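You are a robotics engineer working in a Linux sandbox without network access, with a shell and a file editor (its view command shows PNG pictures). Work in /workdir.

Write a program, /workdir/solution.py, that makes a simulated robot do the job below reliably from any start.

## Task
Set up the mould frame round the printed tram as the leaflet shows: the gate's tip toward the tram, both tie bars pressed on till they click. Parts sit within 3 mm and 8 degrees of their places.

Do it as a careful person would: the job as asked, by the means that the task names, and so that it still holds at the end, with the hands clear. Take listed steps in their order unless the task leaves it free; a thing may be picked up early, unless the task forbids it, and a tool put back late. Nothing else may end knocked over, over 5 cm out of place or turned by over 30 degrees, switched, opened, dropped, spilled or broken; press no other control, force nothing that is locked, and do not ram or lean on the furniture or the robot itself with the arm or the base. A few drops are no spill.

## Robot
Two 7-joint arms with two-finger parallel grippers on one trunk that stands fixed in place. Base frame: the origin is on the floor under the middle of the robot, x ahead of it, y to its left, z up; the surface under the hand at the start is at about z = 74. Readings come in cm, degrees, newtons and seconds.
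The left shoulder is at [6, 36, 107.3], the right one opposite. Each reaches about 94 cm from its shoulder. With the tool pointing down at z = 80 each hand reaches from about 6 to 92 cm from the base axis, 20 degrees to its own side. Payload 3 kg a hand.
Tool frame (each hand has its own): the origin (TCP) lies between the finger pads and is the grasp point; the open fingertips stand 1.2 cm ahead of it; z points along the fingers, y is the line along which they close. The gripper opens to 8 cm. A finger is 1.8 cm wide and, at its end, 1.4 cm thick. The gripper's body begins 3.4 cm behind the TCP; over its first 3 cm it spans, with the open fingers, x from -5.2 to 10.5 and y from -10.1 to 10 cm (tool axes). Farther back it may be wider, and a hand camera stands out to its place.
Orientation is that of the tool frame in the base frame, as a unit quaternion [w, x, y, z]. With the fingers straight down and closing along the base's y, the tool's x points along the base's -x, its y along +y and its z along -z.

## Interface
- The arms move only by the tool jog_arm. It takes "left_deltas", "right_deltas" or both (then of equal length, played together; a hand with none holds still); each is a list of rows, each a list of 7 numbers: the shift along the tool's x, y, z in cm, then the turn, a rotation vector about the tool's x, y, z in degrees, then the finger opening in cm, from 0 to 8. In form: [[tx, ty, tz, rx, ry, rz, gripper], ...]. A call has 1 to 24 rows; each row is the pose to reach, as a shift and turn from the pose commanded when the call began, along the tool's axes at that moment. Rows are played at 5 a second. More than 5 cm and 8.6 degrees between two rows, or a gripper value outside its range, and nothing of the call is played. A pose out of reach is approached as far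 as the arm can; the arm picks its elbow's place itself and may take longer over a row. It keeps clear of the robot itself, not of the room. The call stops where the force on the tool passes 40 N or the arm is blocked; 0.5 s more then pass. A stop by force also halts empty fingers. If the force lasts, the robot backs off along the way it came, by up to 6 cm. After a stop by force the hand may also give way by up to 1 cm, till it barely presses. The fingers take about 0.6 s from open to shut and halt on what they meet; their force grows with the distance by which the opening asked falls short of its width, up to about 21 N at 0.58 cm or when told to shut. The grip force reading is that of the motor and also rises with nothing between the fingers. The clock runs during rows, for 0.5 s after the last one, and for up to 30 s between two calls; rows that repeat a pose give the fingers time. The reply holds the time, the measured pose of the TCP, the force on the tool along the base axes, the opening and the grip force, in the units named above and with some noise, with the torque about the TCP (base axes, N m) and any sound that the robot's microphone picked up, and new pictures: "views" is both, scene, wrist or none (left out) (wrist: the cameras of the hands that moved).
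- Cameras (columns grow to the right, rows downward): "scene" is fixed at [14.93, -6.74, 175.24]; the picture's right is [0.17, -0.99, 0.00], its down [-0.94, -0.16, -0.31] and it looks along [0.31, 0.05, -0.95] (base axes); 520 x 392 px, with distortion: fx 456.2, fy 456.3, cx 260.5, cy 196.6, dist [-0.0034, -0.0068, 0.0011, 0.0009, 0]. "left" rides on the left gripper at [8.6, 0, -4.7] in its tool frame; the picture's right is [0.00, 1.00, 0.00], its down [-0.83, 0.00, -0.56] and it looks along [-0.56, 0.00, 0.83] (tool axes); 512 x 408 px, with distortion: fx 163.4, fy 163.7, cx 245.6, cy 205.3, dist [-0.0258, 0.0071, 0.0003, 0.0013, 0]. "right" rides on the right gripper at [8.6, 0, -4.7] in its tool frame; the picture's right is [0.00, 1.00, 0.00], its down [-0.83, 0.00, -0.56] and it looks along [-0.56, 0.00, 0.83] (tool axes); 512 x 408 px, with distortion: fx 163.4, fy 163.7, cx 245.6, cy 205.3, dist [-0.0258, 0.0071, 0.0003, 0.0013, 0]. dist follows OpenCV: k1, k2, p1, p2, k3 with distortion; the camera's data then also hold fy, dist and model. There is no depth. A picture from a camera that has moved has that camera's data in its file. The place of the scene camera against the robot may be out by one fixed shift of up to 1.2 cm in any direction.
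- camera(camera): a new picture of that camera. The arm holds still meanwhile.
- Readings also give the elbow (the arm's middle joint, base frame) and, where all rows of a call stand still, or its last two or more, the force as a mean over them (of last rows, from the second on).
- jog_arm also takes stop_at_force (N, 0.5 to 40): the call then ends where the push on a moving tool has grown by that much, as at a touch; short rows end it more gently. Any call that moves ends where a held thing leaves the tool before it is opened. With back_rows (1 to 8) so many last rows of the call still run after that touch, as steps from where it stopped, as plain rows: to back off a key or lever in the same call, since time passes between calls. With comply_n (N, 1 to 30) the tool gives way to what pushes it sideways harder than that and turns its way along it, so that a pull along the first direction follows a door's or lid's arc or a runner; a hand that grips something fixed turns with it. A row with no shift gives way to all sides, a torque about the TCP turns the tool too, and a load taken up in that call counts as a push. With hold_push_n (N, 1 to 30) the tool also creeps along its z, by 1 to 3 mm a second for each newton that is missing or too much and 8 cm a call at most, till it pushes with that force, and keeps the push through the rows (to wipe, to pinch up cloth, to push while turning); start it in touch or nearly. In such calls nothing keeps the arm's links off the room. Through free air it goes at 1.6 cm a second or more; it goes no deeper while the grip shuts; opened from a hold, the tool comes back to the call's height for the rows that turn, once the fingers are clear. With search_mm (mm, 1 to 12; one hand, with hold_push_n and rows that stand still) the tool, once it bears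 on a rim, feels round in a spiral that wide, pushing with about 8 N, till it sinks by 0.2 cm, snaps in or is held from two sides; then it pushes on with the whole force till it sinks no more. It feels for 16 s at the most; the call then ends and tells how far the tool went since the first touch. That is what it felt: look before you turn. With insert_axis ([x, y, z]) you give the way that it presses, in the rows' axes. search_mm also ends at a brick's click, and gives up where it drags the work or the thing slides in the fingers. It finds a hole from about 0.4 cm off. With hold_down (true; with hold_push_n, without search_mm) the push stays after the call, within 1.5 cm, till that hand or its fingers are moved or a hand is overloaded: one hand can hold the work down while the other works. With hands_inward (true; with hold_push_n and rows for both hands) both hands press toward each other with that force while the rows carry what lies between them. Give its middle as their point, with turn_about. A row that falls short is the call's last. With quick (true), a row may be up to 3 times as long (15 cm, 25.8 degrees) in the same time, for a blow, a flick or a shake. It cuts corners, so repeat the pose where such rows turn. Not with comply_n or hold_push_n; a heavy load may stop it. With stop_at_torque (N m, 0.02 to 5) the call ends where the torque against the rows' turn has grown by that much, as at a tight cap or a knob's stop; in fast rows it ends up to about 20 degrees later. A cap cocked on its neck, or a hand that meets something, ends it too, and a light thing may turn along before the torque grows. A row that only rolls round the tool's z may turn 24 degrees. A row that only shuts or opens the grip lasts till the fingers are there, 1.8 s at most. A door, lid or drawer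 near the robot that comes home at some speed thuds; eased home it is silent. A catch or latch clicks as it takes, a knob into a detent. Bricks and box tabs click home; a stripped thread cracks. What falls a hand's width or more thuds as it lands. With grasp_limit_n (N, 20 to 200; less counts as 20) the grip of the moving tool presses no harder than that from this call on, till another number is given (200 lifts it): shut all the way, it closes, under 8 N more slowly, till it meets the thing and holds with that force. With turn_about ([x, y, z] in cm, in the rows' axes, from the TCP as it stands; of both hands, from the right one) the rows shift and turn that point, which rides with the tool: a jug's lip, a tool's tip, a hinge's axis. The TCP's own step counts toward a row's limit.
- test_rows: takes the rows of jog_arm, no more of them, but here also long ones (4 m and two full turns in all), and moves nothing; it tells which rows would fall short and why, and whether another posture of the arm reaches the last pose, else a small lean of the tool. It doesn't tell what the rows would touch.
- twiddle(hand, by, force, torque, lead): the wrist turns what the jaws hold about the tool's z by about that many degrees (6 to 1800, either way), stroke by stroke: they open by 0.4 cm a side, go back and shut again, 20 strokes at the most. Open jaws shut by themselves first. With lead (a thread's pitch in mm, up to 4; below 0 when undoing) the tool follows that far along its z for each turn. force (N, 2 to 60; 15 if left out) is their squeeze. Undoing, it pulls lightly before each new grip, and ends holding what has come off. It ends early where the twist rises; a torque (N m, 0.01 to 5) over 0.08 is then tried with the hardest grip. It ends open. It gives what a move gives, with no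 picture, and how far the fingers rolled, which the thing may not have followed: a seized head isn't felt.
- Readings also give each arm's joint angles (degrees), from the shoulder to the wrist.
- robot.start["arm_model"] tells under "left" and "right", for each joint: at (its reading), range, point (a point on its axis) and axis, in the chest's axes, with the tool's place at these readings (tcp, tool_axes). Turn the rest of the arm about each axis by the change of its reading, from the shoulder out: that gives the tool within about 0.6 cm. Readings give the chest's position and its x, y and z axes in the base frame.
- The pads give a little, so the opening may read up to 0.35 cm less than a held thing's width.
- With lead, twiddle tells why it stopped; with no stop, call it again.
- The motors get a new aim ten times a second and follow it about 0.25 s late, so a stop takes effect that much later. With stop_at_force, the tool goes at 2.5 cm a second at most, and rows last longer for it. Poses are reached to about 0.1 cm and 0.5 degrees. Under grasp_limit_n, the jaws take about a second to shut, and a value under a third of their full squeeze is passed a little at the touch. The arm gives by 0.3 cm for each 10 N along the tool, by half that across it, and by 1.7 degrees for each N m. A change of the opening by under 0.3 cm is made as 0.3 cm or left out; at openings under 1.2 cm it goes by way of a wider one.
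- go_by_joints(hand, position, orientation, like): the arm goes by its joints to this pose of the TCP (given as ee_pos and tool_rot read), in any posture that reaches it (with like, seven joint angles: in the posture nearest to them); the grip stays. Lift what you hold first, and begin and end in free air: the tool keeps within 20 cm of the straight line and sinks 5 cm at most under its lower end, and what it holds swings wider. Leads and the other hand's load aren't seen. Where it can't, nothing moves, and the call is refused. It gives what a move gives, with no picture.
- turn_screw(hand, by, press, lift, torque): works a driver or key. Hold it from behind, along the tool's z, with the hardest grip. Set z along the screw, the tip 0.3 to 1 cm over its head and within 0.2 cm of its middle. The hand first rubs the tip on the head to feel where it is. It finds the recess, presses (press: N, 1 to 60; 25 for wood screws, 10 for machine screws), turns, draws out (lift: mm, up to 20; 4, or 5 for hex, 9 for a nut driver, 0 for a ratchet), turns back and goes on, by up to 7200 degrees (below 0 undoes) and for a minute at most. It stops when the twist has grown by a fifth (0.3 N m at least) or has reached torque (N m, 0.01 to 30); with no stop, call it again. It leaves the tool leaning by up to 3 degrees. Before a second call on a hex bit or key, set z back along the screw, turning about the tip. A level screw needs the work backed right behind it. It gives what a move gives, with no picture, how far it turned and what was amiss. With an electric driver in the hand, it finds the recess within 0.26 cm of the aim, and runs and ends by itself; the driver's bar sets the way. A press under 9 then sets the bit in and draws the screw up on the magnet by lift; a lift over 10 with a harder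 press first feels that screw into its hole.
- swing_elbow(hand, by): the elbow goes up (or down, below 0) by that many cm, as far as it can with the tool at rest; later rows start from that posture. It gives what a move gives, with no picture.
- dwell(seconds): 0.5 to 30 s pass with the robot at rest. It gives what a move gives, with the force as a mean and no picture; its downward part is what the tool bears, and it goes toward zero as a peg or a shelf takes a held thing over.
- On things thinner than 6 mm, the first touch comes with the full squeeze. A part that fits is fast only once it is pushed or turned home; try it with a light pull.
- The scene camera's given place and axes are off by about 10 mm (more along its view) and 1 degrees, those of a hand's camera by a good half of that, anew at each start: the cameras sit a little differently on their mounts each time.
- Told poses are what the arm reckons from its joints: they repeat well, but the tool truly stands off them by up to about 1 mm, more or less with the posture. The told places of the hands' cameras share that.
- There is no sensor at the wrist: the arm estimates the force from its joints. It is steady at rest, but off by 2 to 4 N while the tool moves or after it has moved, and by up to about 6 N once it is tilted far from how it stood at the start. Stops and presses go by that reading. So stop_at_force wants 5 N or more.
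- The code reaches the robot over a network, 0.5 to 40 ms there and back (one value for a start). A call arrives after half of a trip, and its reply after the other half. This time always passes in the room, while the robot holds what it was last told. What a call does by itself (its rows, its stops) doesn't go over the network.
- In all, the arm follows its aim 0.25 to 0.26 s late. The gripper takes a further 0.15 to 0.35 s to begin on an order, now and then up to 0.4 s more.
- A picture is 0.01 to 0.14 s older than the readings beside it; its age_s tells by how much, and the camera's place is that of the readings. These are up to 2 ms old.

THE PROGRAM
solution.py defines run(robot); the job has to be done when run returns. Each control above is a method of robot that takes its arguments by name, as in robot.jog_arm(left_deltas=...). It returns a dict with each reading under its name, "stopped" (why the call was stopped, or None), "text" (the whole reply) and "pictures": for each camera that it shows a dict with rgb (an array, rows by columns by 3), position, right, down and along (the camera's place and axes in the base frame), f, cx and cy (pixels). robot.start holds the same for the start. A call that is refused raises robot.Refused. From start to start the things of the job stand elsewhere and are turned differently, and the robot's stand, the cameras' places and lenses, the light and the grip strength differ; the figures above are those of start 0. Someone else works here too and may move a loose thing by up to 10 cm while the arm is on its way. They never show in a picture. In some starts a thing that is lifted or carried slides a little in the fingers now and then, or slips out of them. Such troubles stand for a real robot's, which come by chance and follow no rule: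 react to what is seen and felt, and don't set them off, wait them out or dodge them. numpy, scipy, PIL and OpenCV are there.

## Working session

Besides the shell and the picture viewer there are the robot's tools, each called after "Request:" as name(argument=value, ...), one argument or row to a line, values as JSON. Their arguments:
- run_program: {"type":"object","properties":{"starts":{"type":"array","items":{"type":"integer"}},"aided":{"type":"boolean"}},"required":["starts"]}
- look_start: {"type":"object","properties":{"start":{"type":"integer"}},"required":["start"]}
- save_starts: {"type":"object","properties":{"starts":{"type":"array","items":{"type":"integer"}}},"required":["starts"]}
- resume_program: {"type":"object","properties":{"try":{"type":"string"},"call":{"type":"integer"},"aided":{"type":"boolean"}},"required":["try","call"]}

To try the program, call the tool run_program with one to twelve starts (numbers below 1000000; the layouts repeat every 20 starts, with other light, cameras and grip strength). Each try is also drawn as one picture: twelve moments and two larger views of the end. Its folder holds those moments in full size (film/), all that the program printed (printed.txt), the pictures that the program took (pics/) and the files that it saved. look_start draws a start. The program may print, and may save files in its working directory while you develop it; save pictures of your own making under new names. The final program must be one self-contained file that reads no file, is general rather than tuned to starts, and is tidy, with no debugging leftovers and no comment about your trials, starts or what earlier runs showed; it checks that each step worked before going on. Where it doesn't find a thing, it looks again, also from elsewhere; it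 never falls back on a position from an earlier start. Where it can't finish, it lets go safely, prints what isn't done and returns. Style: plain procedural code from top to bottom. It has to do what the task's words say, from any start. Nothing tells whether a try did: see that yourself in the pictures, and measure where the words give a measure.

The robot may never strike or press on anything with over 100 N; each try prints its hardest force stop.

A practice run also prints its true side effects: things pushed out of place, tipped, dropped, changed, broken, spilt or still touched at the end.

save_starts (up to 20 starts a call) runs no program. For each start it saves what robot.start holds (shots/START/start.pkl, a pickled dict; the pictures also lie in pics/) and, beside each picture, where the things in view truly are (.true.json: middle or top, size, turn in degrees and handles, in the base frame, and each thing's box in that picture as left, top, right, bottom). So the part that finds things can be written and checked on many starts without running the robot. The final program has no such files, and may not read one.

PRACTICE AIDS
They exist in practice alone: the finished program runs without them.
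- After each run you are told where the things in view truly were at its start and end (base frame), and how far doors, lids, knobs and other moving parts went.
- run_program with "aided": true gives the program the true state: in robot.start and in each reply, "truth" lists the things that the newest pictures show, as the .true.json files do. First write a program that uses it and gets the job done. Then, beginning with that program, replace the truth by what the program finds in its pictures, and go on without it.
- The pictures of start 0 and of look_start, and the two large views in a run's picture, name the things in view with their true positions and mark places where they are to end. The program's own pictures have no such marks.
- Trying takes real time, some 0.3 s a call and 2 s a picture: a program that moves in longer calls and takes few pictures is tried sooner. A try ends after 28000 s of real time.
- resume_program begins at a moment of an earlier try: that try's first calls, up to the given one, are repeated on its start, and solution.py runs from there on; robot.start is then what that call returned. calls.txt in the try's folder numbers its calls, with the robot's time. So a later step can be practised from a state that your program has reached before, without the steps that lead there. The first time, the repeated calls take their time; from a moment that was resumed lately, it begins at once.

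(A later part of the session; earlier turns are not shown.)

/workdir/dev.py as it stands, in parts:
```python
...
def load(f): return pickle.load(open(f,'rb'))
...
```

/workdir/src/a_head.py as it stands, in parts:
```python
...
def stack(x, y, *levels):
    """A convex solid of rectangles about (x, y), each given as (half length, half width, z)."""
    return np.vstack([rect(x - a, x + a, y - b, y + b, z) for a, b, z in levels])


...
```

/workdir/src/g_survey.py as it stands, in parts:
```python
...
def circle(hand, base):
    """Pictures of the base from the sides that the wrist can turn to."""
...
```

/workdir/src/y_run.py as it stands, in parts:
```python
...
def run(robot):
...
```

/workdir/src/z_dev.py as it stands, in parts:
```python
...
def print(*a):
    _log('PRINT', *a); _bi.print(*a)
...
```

View /workdir/ends_045.png

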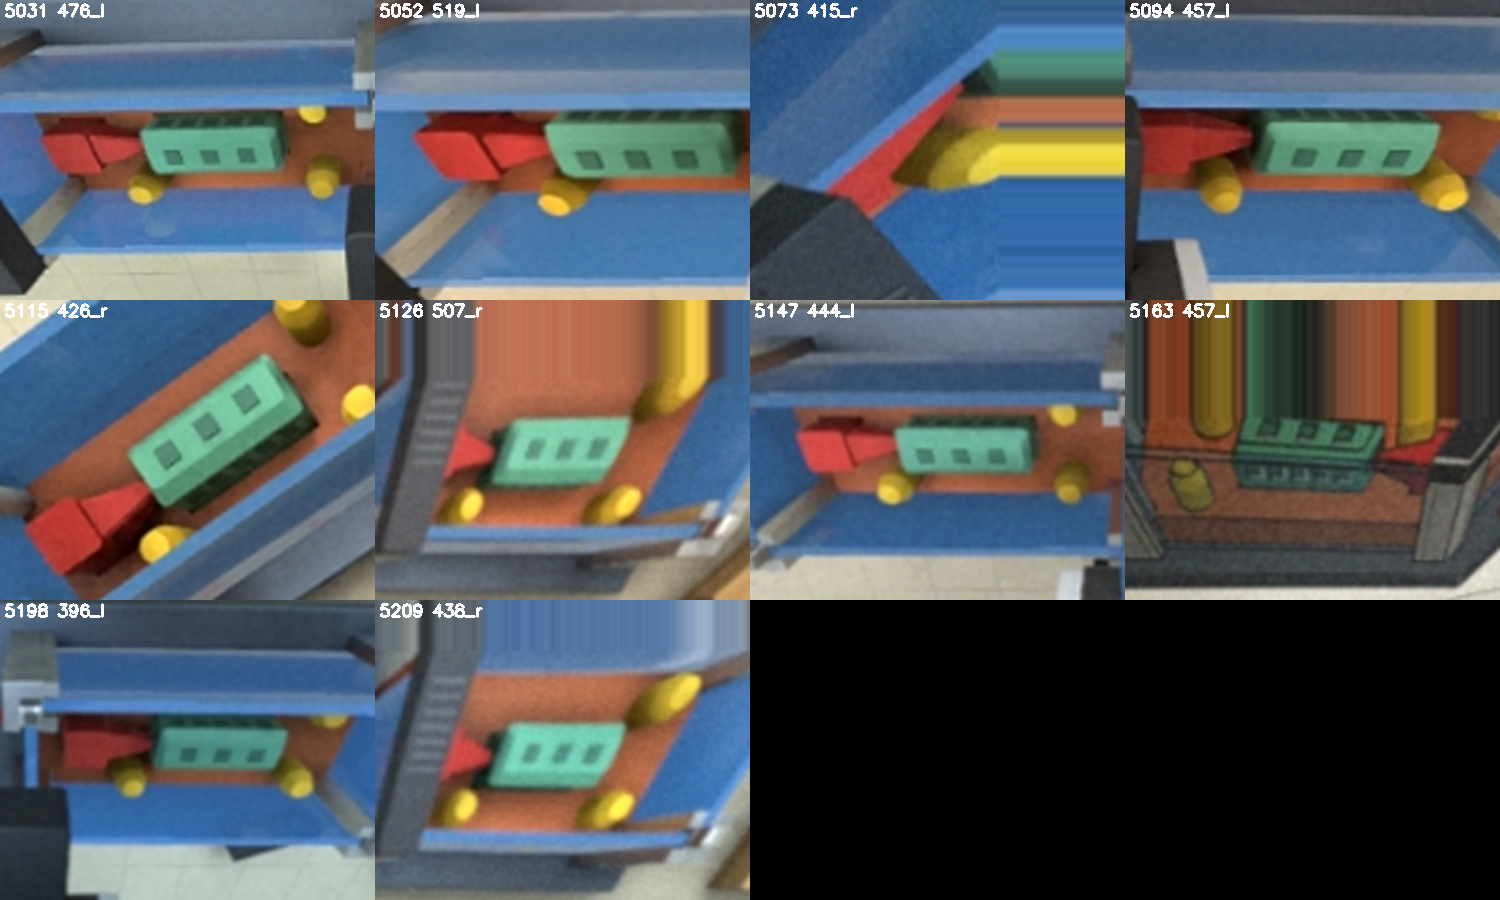

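View /workdir/third.png

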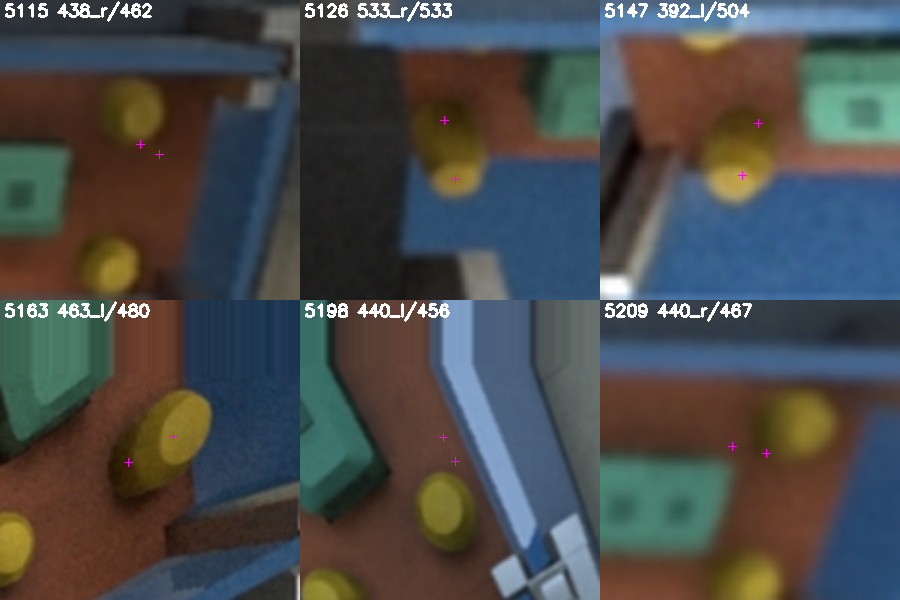

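```bash
cd /workdir && cat third.py; ls; ls -d tries/045* runs/045* 2>/dev/null | head -20
```

```text
import sys,glob,cv2,numpy as np,json
# crop round the near cone's place in the latest hand-camera picture that sees it over the walls
jobs=[a.split(':') for a in sys.argv[1:]]
tiles=[]
for run,x,y in jobs:
    d='runs/'+run; B=np.array([float(x),float(y),74.]); P=B+[-1.8,4.7,3.7]
    for f in sorted(glob.glob(d+'/pics/*.png'),key=lambda f:-int(f.split('/')[-1].split('_')[0])):
        j=json.load(open(f[:-3]+'json')); e=np.array(j['position']); A=np.array([j['right'],j['down'],j['along']])
        def px(p):
            l=A@(p-e); u=l[:2]/l[2]; r=u@u
            return np.array([j['cx'],j['cy']])+j['f']*u*(1+j['dist'][0]*r+j['dist'][1]*r*r)-.5,l[2]
        c,z=px(P); top=P+(e-P)*(80.4-P[2])/(e[2]-P[2])-B
        if z<4 or z>25 or not(30<c[0]<480 and 30<c[1]<300) or abs(top[0])>2.7 or abs(top[1])>6.2: continue
        im=cv2.imread(f); hsv=cv2.cvtColor(cv2.getRectSubPix(im,(5,5),tuple(map(float,c))),cv2.COLOR_BGR2HSV)
        if np.median(hsv[...,1])<90: continue   # a finger or a tie bar is in front
        n=int(np.clip(1000/z,50,140)); t=cv2.resize(cv2.getRectSubPix(im,(n,n),tuple(map(float,c))),(300,300),interpolation=cv2.INTER_CUBIC)
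        for h in (2.84,4.485):
            q=(px(B+[-1.8,4.7,h])[0]-c)*300/n+150; cv2.drawMarker(t,tuple(map(int,q)),(255,0,255),cv2.MARKER_CROSS,8,1)
        cv2.putText(t,run.split('start')[1]+' '+f.split('/')[-1][:5]+'/'+sorted(glob.glob(d+'/pics/*.png'))[-1].split('/')[-1][:3],(4,16),0,.55,(255,255,255),2); tiles.append(t); break
    else: print('none',run)
while len(tiles)%3: tiles.append(np.zeros_like(tiles[0]))
cv2.imwrite('third.png',np.vstack([np.hstack(tiles[i:i+3]) for i in range(0,len(tiles),3)]))
a.txt
b.txt
ba.py
basefit.pkl
basefit2.pkl
cal0.pkl
cal20.pkl
cs.py
dev.py
dv.py
dw.sh
e1.py
e2.py
e3.py
e4.py
e5.py
e6.py
e7.py
ed.py
endpics.py
ends_040.png
ends_042.png
ends_045.png
ev.py
f.sh
fb.py
fb2.py
final_042.py
fp.py
hm.py
hooks
inhand.pkl
lg.sh
lib0.py
main0.py
maps.py
mc.py
mc2.sh
mc_a.txt
mc_all.txt
mc_b.txt
mcv.py
mk.sh
mont.py
montage.py
o1.py
o1.txt
o19.pkl
o2.py
o2.txt
o3.py
o32a.txt
o32b.txt
pics
rs.sh
runs
sf.py
sh.py
shots
solution.py
src
src_old12
src_old15
src_old19
src_old25
src_old26
src_old30
src_old34
src_old36
src_old38
start0
t1.py
t10.py
t11.py
t12.py
t13.py
t14.py
t15.py
t16.py
t17.py
t18.py
t19.py
t2.py
t20.py
t21.py
t22.py
t23.py
t24.py
t25.py
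t26.py
t27.py
t28.py
t29.py
t3.py
t30.py
t31.py
t32.py
t33.py
t34.py
t35.py
t36.py
t37.py
t38.py
t39.py
t4.py
t40.py
t41.py
t42.py
t43.py
t44.py
t45.py
t46.py
t47.py
t48.py
t49.py
t5.py
t50.py
t51.py
t6.py
t7.py
t8.py
t9.py
third.png
third.py
v
x0.npy
runs/045_start5031
runs/045_start5052
runs/045_start5073
runs/045_start5094
runs/045_start5115
runs/045_start5126
runs/045_start5147
runs/045_start5163
runs/045_start5198
runs/045_start5209
```

```bash
cd /workdir && cat endpics.py; d=$(find / -maxdepth 4 -type d -name '045_start5115' 2>/dev/null | head -1); echo $d; ls $d | head -30; ls $d/pics | tail -20; ls $d/film; tail -40 $d/printed.txt
```

```text
import sys,glob,cv2,numpy as np
# of the last hand-camera pictures of each try, the one that shows most of the inside of the frame
tiles=[]
for d in sorted(g for a in sys.argv[1:] for g in glob.glob('runs/%s_*'%a)):
    best=None
    for f in sorted(glob.glob(d+'/pics/*.png'),key=lambda f:int(f.split('/')[-1].split('_')[0]))[-14:]:
        im=cv2.imread(f); hsv=cv2.cvtColor(im,cv2.COLOR_BGR2HSV); H,S,V=hsv.transpose(2,0,1).astype(int)
        g=((H>65)&(H<92)&(S>55)&(V>50)).astype(np.float32)
        y=((H>19)&(H<30)&(S>130)&(V>50)).astype(np.float32)
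        r=(((H<5)|(H>174))&(S>130)&(V>40)).astype(np.float32)
        B=lambda a:cv2.blur(a,(110,110))
        s=B(g)**.5*B(y)*B(r)**.7
        if best is None or s.max()>best[0]:
            yy,xx=np.unravel_index(s.argmax(),s.shape)
            w=np.zeros_like(g); w[max(yy-55,0):yy+55,max(xx-55,0):xx+55]=1
            m=cv2.moments((g+y+r)*w)
            best=(s.max(),im,(m['m10']/(m['m00']+1e-9),m['m01']/(m['m00']+1e-9)),f)
    c=cv2.resize(cv2.getRectSubPix(best[1],(150,120),best[2]),(375,300),interpolation=cv2.INTER_CUBIC)
    c=np.clip(c*(200/np.percentile(c,97)),0,255).astype(np.uint8)
    cv2.putText(c,d.split('start')[1]+' '+best[3].split('/')[-1][:5],(4,16),0,.55,(255,255,255),2)
    tiles.append(c)
while len(tiles)%4: tiles.append(np.zeros_like(tiles[0]))
cv2.imwrite('ends_%s.png'%sys.argv[1],np.vstack([np.hstack(tiles[i:i+4]) for i in range(0,len(tiles),4)]))
/workdir/runs/045_start5115
calls.txt
film
film.png
pics
printed.txt
solution.py
436_right.json
436_right.png
438_right.json
438_right.png
440_right.json
440_right.png
442_right.json
442_right.png
445_right.json
445_right.png
447_right.json
447_right.png
451_right.json
451_right.png
454_right.json
454_right.png
459_right.json
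459_right.png
462_right.json
462_right.png
00_0s.png
01_26s.png
02_61s.png
03_100s.png
04_132s.png
05_167s.png
06_221s.png
07_275s.png
08_343s.png
09_424s.png
10_555s.png
11_673s.png
The mould frame is set up.
```

```bash
cd /workdir && sed -n 1,110p solution.py
```

```text
"""Sets up the mould frame round the printed tram, in the leaflet's order.

Lengths are in cm and angles in degrees. A pose is a 4 x 4 matrix in the robot's base frame.
The frame's own axes are u (toward the red arrow), v (across) and z (up from the table).
"""
import functools
import itertools
from types import SimpleNamespace

import cv2
import numpy as np
from scipy import ndimage
from scipy.spatial import ConvexHull, KDTree, QhullError
from scipy.spatial.transform import Rotation

TABLE = 74.0
SIDE = {"left": 1, "right": -1}
SMALL_PARTS = ("bed", "tram", "gate", "cone", "tie bar")

job = SimpleNamespace()


class Setback(Exception):
    """A step did not work."""


def check(condition, complaint):
    if not condition:
        raise Setback(complaint)


# ---------------------------------------------------------------- poses

def shift(x=0.0, y=0.0, z=0.0):
    pose = np.eye(4)
    pose[:3, 3] = x, y, z
    return pose


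def turn(axis, angle):
    pose = np.eye(4)
    pose[:3, :3] = Rotation.from_euler(axis, angle, degrees=True).as_matrix()
    return pose


def from_row(row):
    """The pose of a shift and a rotation vector."""
    pose = shift(*row[:3])
    pose[:3, :3] = Rotation.from_rotvec(np.array(row[3:6], float), degrees=True).as_matrix()
    return pose


def to_row(pose):
    return np.r_[pose[:3, 3], Rotation.from_matrix(pose[:3, :3]).as_rotvec(degrees=True)]


def inverse(pose):
    return np.linalg.inv(pose)


def apply(pose, points):
    return points @ pose[:3, :3].T + pose[:3, 3]


def unit(vectors):
    return vectors / np.linalg.norm(vectors, axis=-1, keepdims=True)


def gap(a, b):
    """The distance and the angle between two poses."""
    row = to_row(inverse(a) @ b)
    return np.linalg.norm(row[:3]), np.linalg.norm(row[3:])


def apart(a, b):
    """The level distance between two poses."""
    return np.hypot(*(a[:2, 3] - b[:2, 3]))


def bearing(vector):
    return np.degrees(np.arctan2(vector[1], vector[0]))


def upright(pose):
    return shift(*pose[:3, 3]) @ turn("z", bearing(pose[:3, 0]))


DOWN = turn("y", 180)


# ---------------------------------------------------------------- shapes

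def rect(x0, x1, y0, y1, z):
    return np.array([[x, y, z] for x in (x0, x1) for y in (y0, y1)], float)


def box(x0, x1, y0, y1, z0, z1):
    return np.vstack([rect(x0, x1, y0, y1, z0), rect(x0, x1, y0, y1, z1)])


def stack(x, y, *levels):
    """A convex solid of rectangles about (x, y), each given as (half length, half width, z)."""
    return np.vstack([rect(x - a, x + a, y - b, y + b, z) for a, b, z in levels])


def lathe(x, y, *levels):
    """A convex solid of circles about (x, y), each given as (radius, z)."""
    angles = np.radians(np.arange(0, 360, 15))
    return np.array([[x + r * np.cos(a), y + r * np.sin(a), z] for r, z in levels for a in angles])
```

```bash
cd /workdir && ls shots | head -30; python - <<'E'
import json,glob
for s in (15,6,7,3,18,9,13):
    fs=glob.glob(f'shots/{s}/**/*scene*.true.json',recursive=True)
    if not fs: print(s,'none'); continue
    j=json.load(open(fs[0]))
    if s==15: print(json.dumps(j)[:3500])
E
```

```text
0
1
10
11
12
13
14
15
16
17
18
19
2
3
4
5
6
7
8
9
{"time_s": 0.0, "things": [{"name": "parting bed", "centre": [52.4, -24.8, 75.1], "size": [13.9, 5.7, 2.3], "yaw": 94.0, "tilt": 0, "foot_top_z": [74.0, 76.3], "box": [320, 144, 373, 183]}, {"name": "printed tram", "centre": [48.6, 1.8, 75.1], "size": [5.2, 2.0, 2.2], "yaw": -133.0, "tilt": 0, "foot_top_z": [74.0, 76.1], "box": [251, 205, 271, 220]}, {"name": "pouring gate", "centre": [47.3, -4.5, 74.9], "size": [3.8, 1.8, 1.9], "yaw": -26.0, "tilt": 0, "foot_top_z": [74.0, 75.9], "box": [281, 201, 288, 215]}, {"name": "locating cone", "centre": [59.6, 15.8, 74.8], "size": [1.4, 1.4, 1.7], "yaw": 22.0, "tilt": 0, "foot_top_z": [74.0, 75.7], "box": [194, 191, 200, 197]}, {"name": "locating cone", "centre": [51.8, -9.3, 74.8], "size": [1.4, 1.4, 1.7], "yaw": 158.0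, "tilt": 0, "foot_top_z": [74.0, 75.7], "box": [292, 183, 297, 189]}, {"name": "locating cone", "centre": [41.9, -19.5, 74.8], "size": [1.4, 1.4, 1.7], "yaw": 87.0, "tilt": 0, "foot_top_z": [74.0, 75.7], "box": [340, 204, 346, 209]}, {"name": "long mould wall", "centre": [66.0, 25.2, 77.3], "size": [13.6, 0.4, 5.1], "yaw": -89.0, "tilt": 0, "foot_top_z": [74.8, 79.9], "box": [138, 170, 180, 191]}, {"name": "long mould wall", "centre": [61.4, 25.2, 77.3], "size": [13.6, 0.4, 5.1], "yaw": -89.0, "tilt": 0, "foot_top_z": [74.8, 79.9], "box": [143, 187, 186, 208]}, {"name": "short mould wall", "centre": [56.8, 25.1, 77.3], "size": [5.4, 0.4, 5.1], "yaw": -89.0, "tilt": 0, "foot_top_z": [74.8, 79.9], "box": [154, 209, 178, 220]}, {"name": "short mould wall", "centre": [52.2, 25.0, 77.3], "size": [5.4, 0.4, 5.1], "yaw": -89.0, "tilt": 0, "foot_top_z": [74.8, 79.9], "box": [160, 225, 184, 236]}, {"name": "tie bar", "centre": [66.9, -4.4, 74.6], "size": [1.8, 8.1, 1.3], "yaw": -3.0, "tilt": 0, "foot_top_z": [74.0, 75.3], "box": [242, 135, 272, 151]}, {"name": "tie bar", "centre": [47.6, 15.2, 74.6], "size": [1.8, 8.1, 1.3], "yaw": 8.0, "tilt": 0, "foot_top_z": [74.0, 75.3], "box": [200, 224, 230, 244]}, {"name": "dust filter", "centre": [56.8, -35.5, 75.0], "size": [3.4, 3.4, 2.0], "yaw": 90.0, "tilt": 0, "foot_top_z": [74.0, 76.0], "box": [368, 134, 379, 143]}, {"name": "filter housing", "centre": [66.8, -41.5, 76.0], "size": [14.0, 5.6, 4.0], "yaw": -95.0, "tilt": 0, "foot_top_z": [74.0, 78.0], "box": [391, 89, 409, 102]}, {"name": "mould leaflet", "centre": [87.0, -1.8, 87.3], "size": [42.0, 19.3, 26.5], "yaw": -106.0, "tilt": 0, "foot_top_z": [74.0, 100.5], "box": [114, -2, 306, 121]}, {"name": "slotted block", "centre": [59.1, 25.1, 74.9], "size": [8.0, 17.6, 1.8], "yaw":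 -89.0, "tilt": 0, "foot_top_z": [74.0, 75.8], "box": [139, 172, 192, 244]}]}
```

```bash
cd /workdir && sed -n 110,260p solution.py
```

```text
def face_planes(solid):
    return np.unique(ConvexHull(solid).equations.round(6) + 0.0, axis=0)


def skin_points(solids, spacing):
    """Points spread over the faces of convex solids."""
    points = []
    for solid in solids:
        for triangle in solid[ConvexHull(solid).simplices]:
            n = int(np.linalg.norm(triangle - np.roll(triangle, 1, 0), axis=1).max() / spacing) + 1
            points.append(np.array([(i, j, n - i - j) for i in range(n + 1) for j in range(n + 1 - i)]) @ triangle / n)
    points = np.vstack(points)
    return np.vstack([*solids, points[np.unique((points / spacing).round(), axis=0, return_index=True)[1]]])


def make_shape(solids, spacing):
    """A union of convex solids, with points along its outer edges and over its faces."""
    planes = [face_planes(solid) for solid in solids]
    edges = []
    for solid in solids:
        hull = ConvexHull(solid)
        for face, corners in enumerate(hull.simplices):
            for k, other in enumerate(hull.neighbors[face]):
                normals = hull.equations[[face, other], :3]
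                p, q = solid[np.delete(corners, k)]
                length = np.linalg.norm(q - p)
                if other > face and normals[0] @ normals[1] < 0.999 and length > 0.08:
                    n = max(1, int(length / spacing))
                    edges += [[p + (q - p) * (i + 1) / (n + 1), (q - p) / length, *normals] for i in range(n)]
    edges = np.array(edges)
    point, a, b = edges[:, 0], edges[:, 2], edges[:, 3]
    cosine = (a * b).sum(1, keepdims=True)
    covered = np.zeros(len(edges), bool)
    for probe in (a + unit(cosine * a - b), b + unit(cosine * b - a), a + b):
        for faces in planes:
            covered |= ((point + 0.01 * probe) @ faces[:, :3].T + faces[:, 3]).max(1) < 0
    corners = np.vstack(solids)
    low, high, skin = corners.min(0), corners.max(0), skin_points(solids, 0.4)
    return SimpleNamespace(solids=solids, planes=planes, edges=edges[~covered], skin=skin, corners=corners,
                           low=low, high=high, middle=(low + high) / 2, radius=np.linalg.norm(high - low) / 2)


PLATE, POST, STUD = 1.19, 6.45, 7.17
BED, POCKET, WALL = 1.65, 1.15, 5.1
SHORT_SLOT, LONG_SLOT = 7.235, 3.135
BED_STUDS = [(-4.70, -1.80), (-4.70, 1.80), (2.77, 1.80)]
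TRAM_POCKET, GATE_POCKET = -0.60, 5.01
BLOCK_SLOTS, BLOCK_FLOOR = (-6.9, -2.3, 2.3, 6.9), 0.8


def base_solids():
    lip = POST - 0.15
    post = [np.vstack([box(6.34, 7.02, 2.24, 2.915, PLATE, lip), rect(6.34, 6.87, 2.24, 2.765, POST)]),
            np.vstack([box(6.34, 8.13, 3.353, 4.025, PLATE, lip), rect(6.34, 8.13, 3.5, 4.025, POST)]),
            np.vstack([box(7.455, 8.13, 2.24, 4.025, PLATE, lip), rect(7.605, 8.13, 2.24, 4.025, POST)]),
            box(6.82, 7.61, 2.715, 3.505, PLATE, POST),
            stack(SHORT_SLOT, LONG_SLOT, (0.34, 0.34, POST), (0.34, 0.34, 7.02), (0.225, 0.225, STUD))]
    arrow = np.array([[u, v, z] for u, v in ((8.42, 0), (9.72, 1.21), (9.72, -1.21)) for z in (1.0, PLATE + 0.02)])
    return [box(-9.97, 9.97, -5.17, 5.17, 0, PLATE), box(-12.17, 12.17, -1.17, 1.17, 0, 0.4), arrow,
            stack(-4.5, 0, (0.69, 0.69, PLATE), (0.69, 0.69, 1.82)),
            stack(3.0, 0, (0.43, 0.43, PLATE), (0.43, 0.43, 1.82))] + [
        solid * [i, j, 1] for solid in post for i in (-1, 1) for j in (-1, 1)]


def bed_solids():
    ends = [(-6.945, -3.235), (2.04, 4.07), (5.945, 6.945)]
    return ([box(x0, x1, -2.127, 2.127, 0, BED) for x0, x1 in ends]
            + [box(-6.235, 6.235, 1.036, 2.856, 0, BED) * [1, side, 1] for side in (-1, 1)]
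            + [box(4.0, 6.0, 0.935, 2.127, 0, BED) * [1, side, 1] for side in (-1, 1)]
            + [box(-6.0, 6.0, -2.0, 2.0, 0, POCKET)]
            + [lathe(x, y, (0.35, BED), (0.35, 2.23)) for x, y in BED_STUDS])


def tram_solids():
    body = stack(0, 0, (2.42, 0.9, 0), (2.56, 1.0, 0.22), (2.56, 1.0, 1.87), (2.56, 0.66, 2.11))
    return [body] + [stack(x, 0, (0.32, 0.32, 2.0), (0.32, 0.32, 2.2)) for x in (-1.4, 0, 1.4)]


def gate_solids():
    tip = np.array([[x, side * y, z] for x, y, heights in ((-0.89, 0.64, (0.57, 1.7)), (-2.84, 0.24, (0.93, 1.37)))
                    for z in heights for side in (-1, 1)])
    return [stack(0, 0, (0.8, 0.8, 0), (0.89, 0.89, 0.4), (0.89, 0.89, 1.9)), tip]


SHAPES = {
    "base": make_shape(base_solids(), 0.25),
    "bed": make_shape(bed_solids(), 0.2),
    "cone": make_shape([lathe(0, 0, (0.68, 0), (0.68, 1.11), (0.455, 1.645))], 0.1),
    "tram": make_shape(tram_solids(), 0.15),
    "gate": make_shape(gate_solids(), 0.12),
    "long wall": make_shape([box(-6.78, 6.78, -0.2, 0.2, 0, WALL)], 0.2),
    "short wall": make_shape([box(-2.68, 2.68, -0.2, 0.2, 0, WALL)], 0.15),
    "tie bar": make_shape([box(-4.025, 4.025, -0.9, 0.9, 0, 1.3)], 0.15),
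    "block": make_shape([box(-4.0, 4.0, -8.8, 8.8, 0, 1.8)], 0.25),
}


def finger_solids(opening):
    """The two fingers in the tool frame."""
    y = opening / 2
    pad = box(-0.9, 0.9, y, y + 1.45, -0.7, 1.2)
    shank = np.vstack([rect(-0.9, 0.9, y + 0.6, y + 1.5, -0.7), box(-1.05, 1.05, y + 1.1, y + 2.65, -3.4, -2.4)])
    return [solid * [1, side, 1] for solid in (pad, shank) for side in (-1, 1)]


BODY = [stack(0, 0, (2.1, 10.2, -3.4), (3.3, 10.2, -8)), box(-5.2, 0, -1.7, 1.7, -7, -4.4),
        box(0, 10.5, -1.6, 1.6, -7, -3.4)]
WRIST = [box(-3.3, 3.3, -10.2, 10.2, -12.6, -8), box(-5.2, 10.5, -1.7, 1.7, -10, -7),
         box(-4.4, 4.4, -9, 9, -19, -12.6), lathe(0, 0, (5.6, -12.6), (6.5, -26))]
FINGER_SKIN = skin_points(finger_solids(0.02), 0.2)
BODY_SKIN = np.vstack([skin_points(BODY, 0.45), skin_points(WRIST, 1.2)])
SHAPES["hand"] = make_shape(finger_solids(6.6) + BODY + WRIST, 5)


# ---------------------------------------------------------------- pictures

def make_view(hand, picture, tool, opening):
    """A hand camera's picture, white-balanced on the gripper's grey body."""
    image = picture["rgb"].astype(np.float32)
    grey = np.median(image[375:400, 60:450].reshape(-1, 3), axis=0)
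    image *= grey.mean() / grey
    image *= 130 / np.percentile(image[:300].mean(2), 65)
    axes = np.c_[picture["right"], picture["down"], picture["along"]]
    told = shift(*picture["position"])
    told[:3, :3] = Rotation.from_matrix(axes).as_matrix()
    lens = (picture["f"], picture["fy"], picture["cx"] - 0.5, picture["cy"] - 0.5, *picture["dist"])
    return SimpleNamespace(hand=hand, image=image, told=told, lens=lens, tool=tool, opening=opening, colours={})


def camera_pose(view):
    return view.told @ job.mount[view.hand]


def project(view, points):
    """The pixels of points; those that are not in front of the camera land far outside."""
    fx, fy, cx, cy, k1, k2, p1, p2, k3 = view.lens
    local = apply(inverse(camera_pose(view)), points)
    ahead = local[..., 2] > 0.33 * np.linalg.norm(local, axis=-1)
    depth = np.where(ahead, local[..., 2], 1e3)
    x, y = local[..., 0] / depth, local[..., 1] / depth
    r = x * x + y * y
    gain = 1 + r * (k1 + r * (k2 + r * k3))
    pixels = np.stack([fx * (x * gain + 2 * p1 * x * y + p2 * (r + 2 * x * x)) + cx,
                       fy * (y * gain + p1 * (r + 2 * y * y) + 2 * p2 * x * y) + cy], -1)
    pixels[~ahead] = -1e4
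    return pixels


def sample(image, pixels, how=cv2.INTER_LINEAR):
```

```bash
cd /workdir && cat > rectify.py <<'E'
import sys,glob,cv2,numpy as np,json
# resample a hand picture onto the level plane of the cones' tops; circles mark the studs relative to the bed
def tile(run,x,y,name,h=78.485,S=36):
    f=glob.glob(f'runs/{run}/pics/{name}*.png')[0]; j=json.load(open(f[:-3]+'json')); im=cv2.imread(f)
    e=np.array(j['position']); A=np.array([j['right'],j['down'],j['along']])
    W,H=int(15*S),int(8*S)
    X,Y=np.meshgrid((np.arange(W)-W/2)/S,(np.arange(H)-H/2)/S)
    P=np.stack([x-Y,y-X,np.full_like(X,h)],-1)
    l=(P-e)@A.T; u=l[...,:2]/l[...,2:]; r=(u*u).sum(-1,keepdims=True); k=j['dist']
    d=u*(1+k[0]*r+k[1]*r*r)+np.stack([2*k[2]*u[...,0]*u[...,1]+k[3]*(r[...,0]+2*u[...,0]**2),k[2]*(r[...,0]+2*u[...,1]**2)+2*k[3]*u[...,0]*u[...,1]],-1)
    px=(d*[j['f'],j.get('fy',j['f'])]+[j['cx']-.5,j['cy']-.5]).astype(np.float32)
    t=cv2.remap(im,px[...,0],px[...,1],cv2.INTER_CUBIC)
    t=np.clip(t*(215/np.percentile(t,98)),0,255).astype(np.uint8)
    for gx in range(-7,8):
        for gy in range(-3,4): cv2.circle(t,(int(W/2+gx*S),int(H/2+gy*S)),1,(255,255,255),-1)
    cv2.putText(t,run.split('start')[1]+' '+name,(4,16),0,.55,(255,255,255),2)
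    return t
T=[tile(*[float(v) if i in(1,2) else v for i,v in enumerate(a.split(':'))]) for a in sys.argv[1:]]
while len(T)%2: T.append(np.zeros_like(T[0]))
cv2.imwrite('rectified.png',np.vstack([np.hstack(T[i:i+2]) for i in range(0,len(T),2)]))
E
python rectify.py 045_start5115:57.8:0:438 045_start5198:57.8:0:440 045_start5209:52.8:5:438 045_start5126:47.8:0:507 045_start5147:47.8:-5:444 045_start5163:57.8:0:457; ls runs/045_start5073/pics | grep png | tail -16; ls runs/045_start5126/pics | grep png | tail -16
```

```text
367_left.png
373_left.png
376_left.png
392_left.png
395_left.png
409_right.png
411_right.png
413_right.png
415_right.png
417_right.png
419_right.png
421_right.png
426_right.png
429_right.png
434_right.png
437_right.png
478_left.png
482_left.png
484_left.png
488_left.png
492_left.png
505_right.png
507_right.png
509_right.png
511_right.png
513_right.png
516_right.png
518_right.png
522_right.png
525_right.png
530_right.png
533_right.png
```

View /workdir/rectified.png

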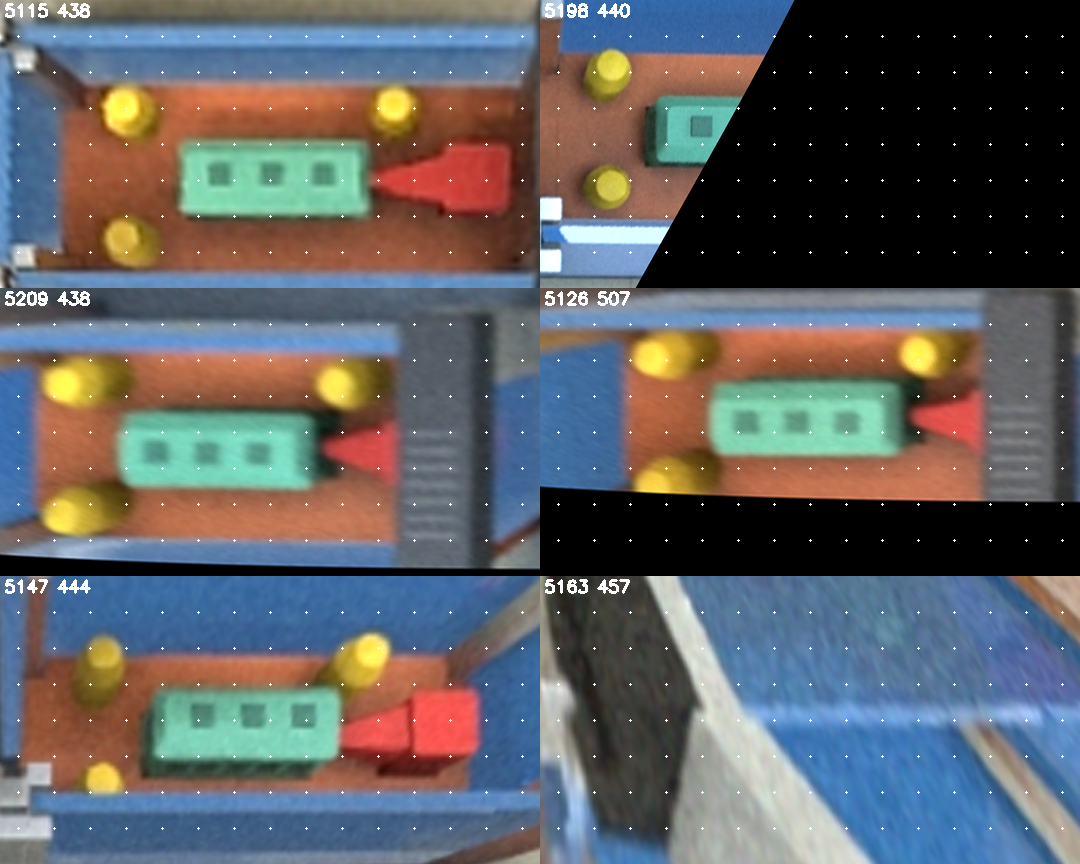

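```bash
cd /workdir && ls runs/045_start5163/pics | grep png | tail -14 | tr '\n' ' '; python rectify.py $(for n in $(ls runs/045_start5163/pics | grep png | tail -12 | cut -c1-3 | head -8); do echo 045_start5163:57.8:0:$n; done); cp rectified.png rect_5163.png; python rectify.py $(for n in 392 395 409 411 413 415 417 419; do echo 045_start5073:57.8:0:$n; done); cp rectified.png rect_5073.png
```

```text
424_left.png 427_left.png 442_left.png 449_left.png 451_left.png 454_left.png 457_left.png 459_left.png 461_left.png 463_left.png 468_left.png 472_left.png 477_left.png 480_left.png /workdir/rectify.py:13: RuntimeWarning: divide by zero encountered in scalar divide
  t=np.clip(t*(215/np.percentile(t,98)),0,255).astype(np.uint8)
/workdir/rectify.py:13: RuntimeWarning: invalid value encountered in multiply
  t=np.clip(t*(215/np.percentile(t,98)),0,255).astype(np.uint8)
/workdir/rectify.py:13: RuntimeWarning: invalid value encountered in cast
  t=np.clip(t*(215/np.percentile(t,98)),0,255).astype(np.uint8)
/workdir/rectify.py:13: RuntimeWarning: divide by zero encountered in scalar divide
  t=np.clip(t*(215/np.percentile(t,98)),0,255).astype(np.uint8)
/workdir/rectify.py:13: RuntimeWarning: invalid value encountered in multiply
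  t=np.clip(t*(215/np.percentile(t,98)),0,255).astype(np.uint8)
/workdir/rectify.py:13: RuntimeWarning: invalid value encountered in cast
  t=np.clip(t*(215/np.percentile(t,98)),0,255).astype(np.uint8)
```

View /workdir/rect_5163.png

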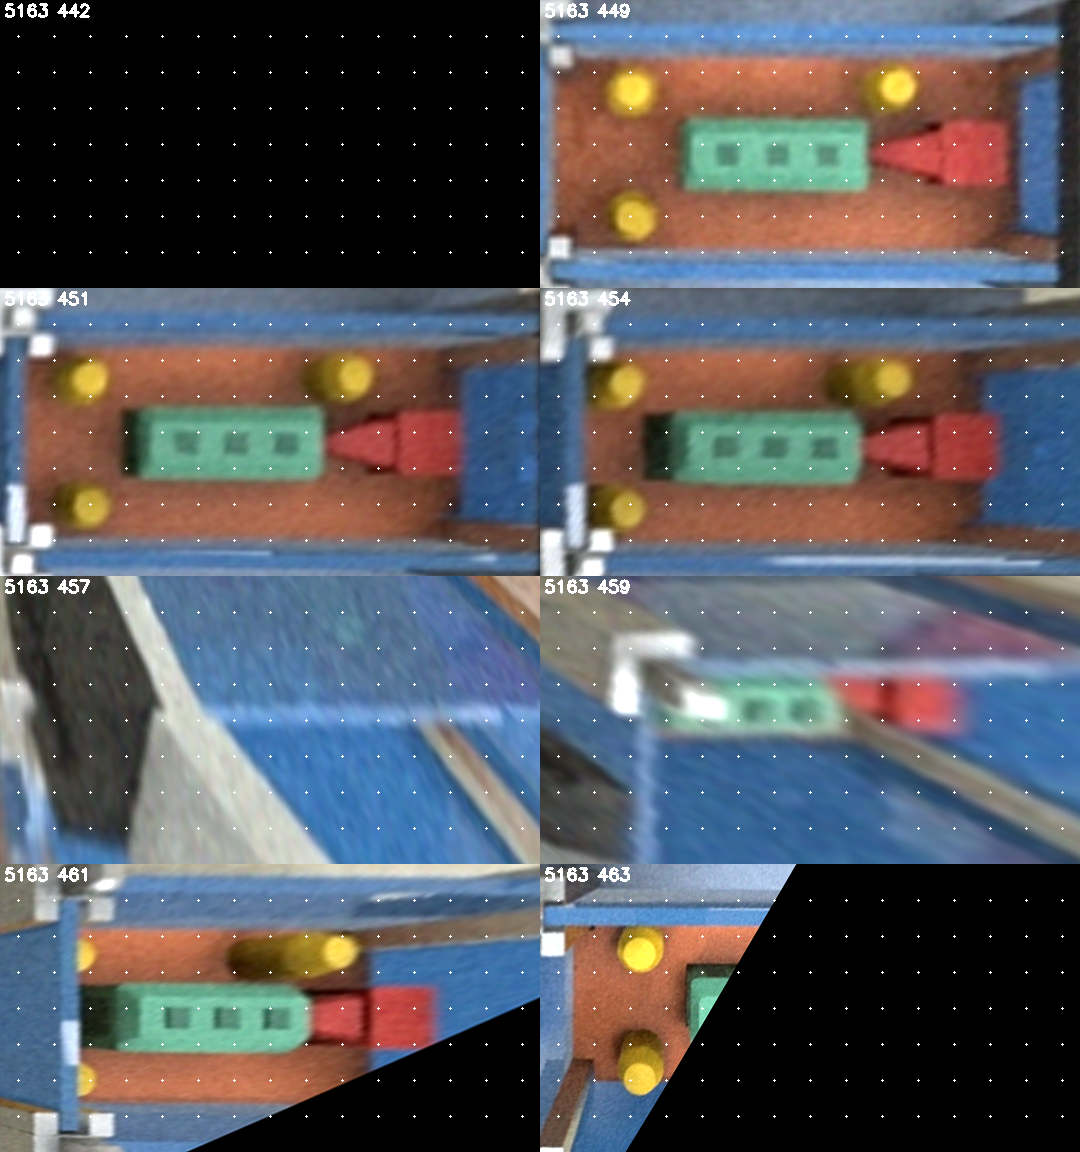

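View /workdir/rect_5073.png

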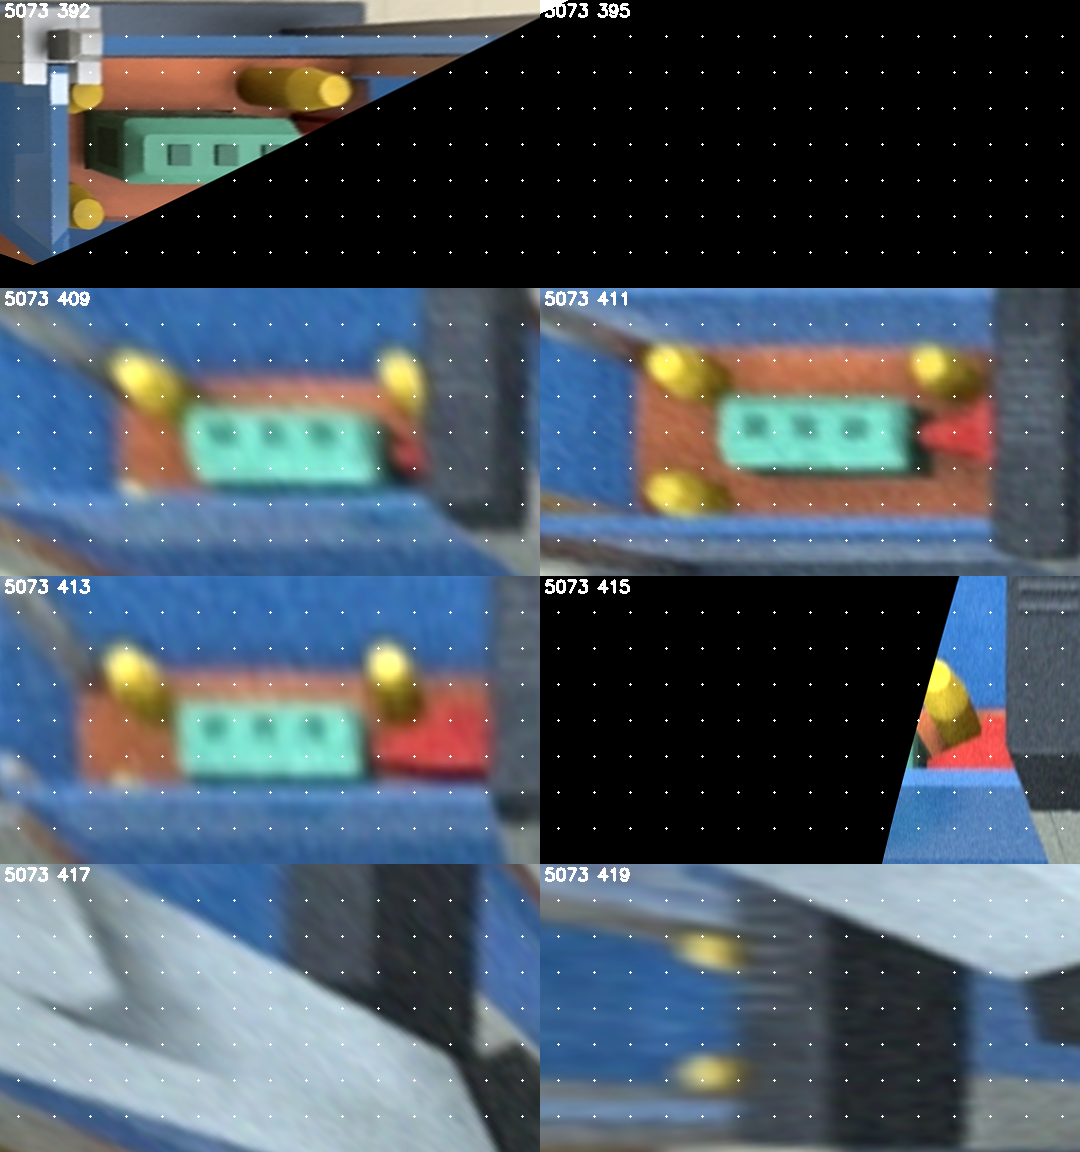

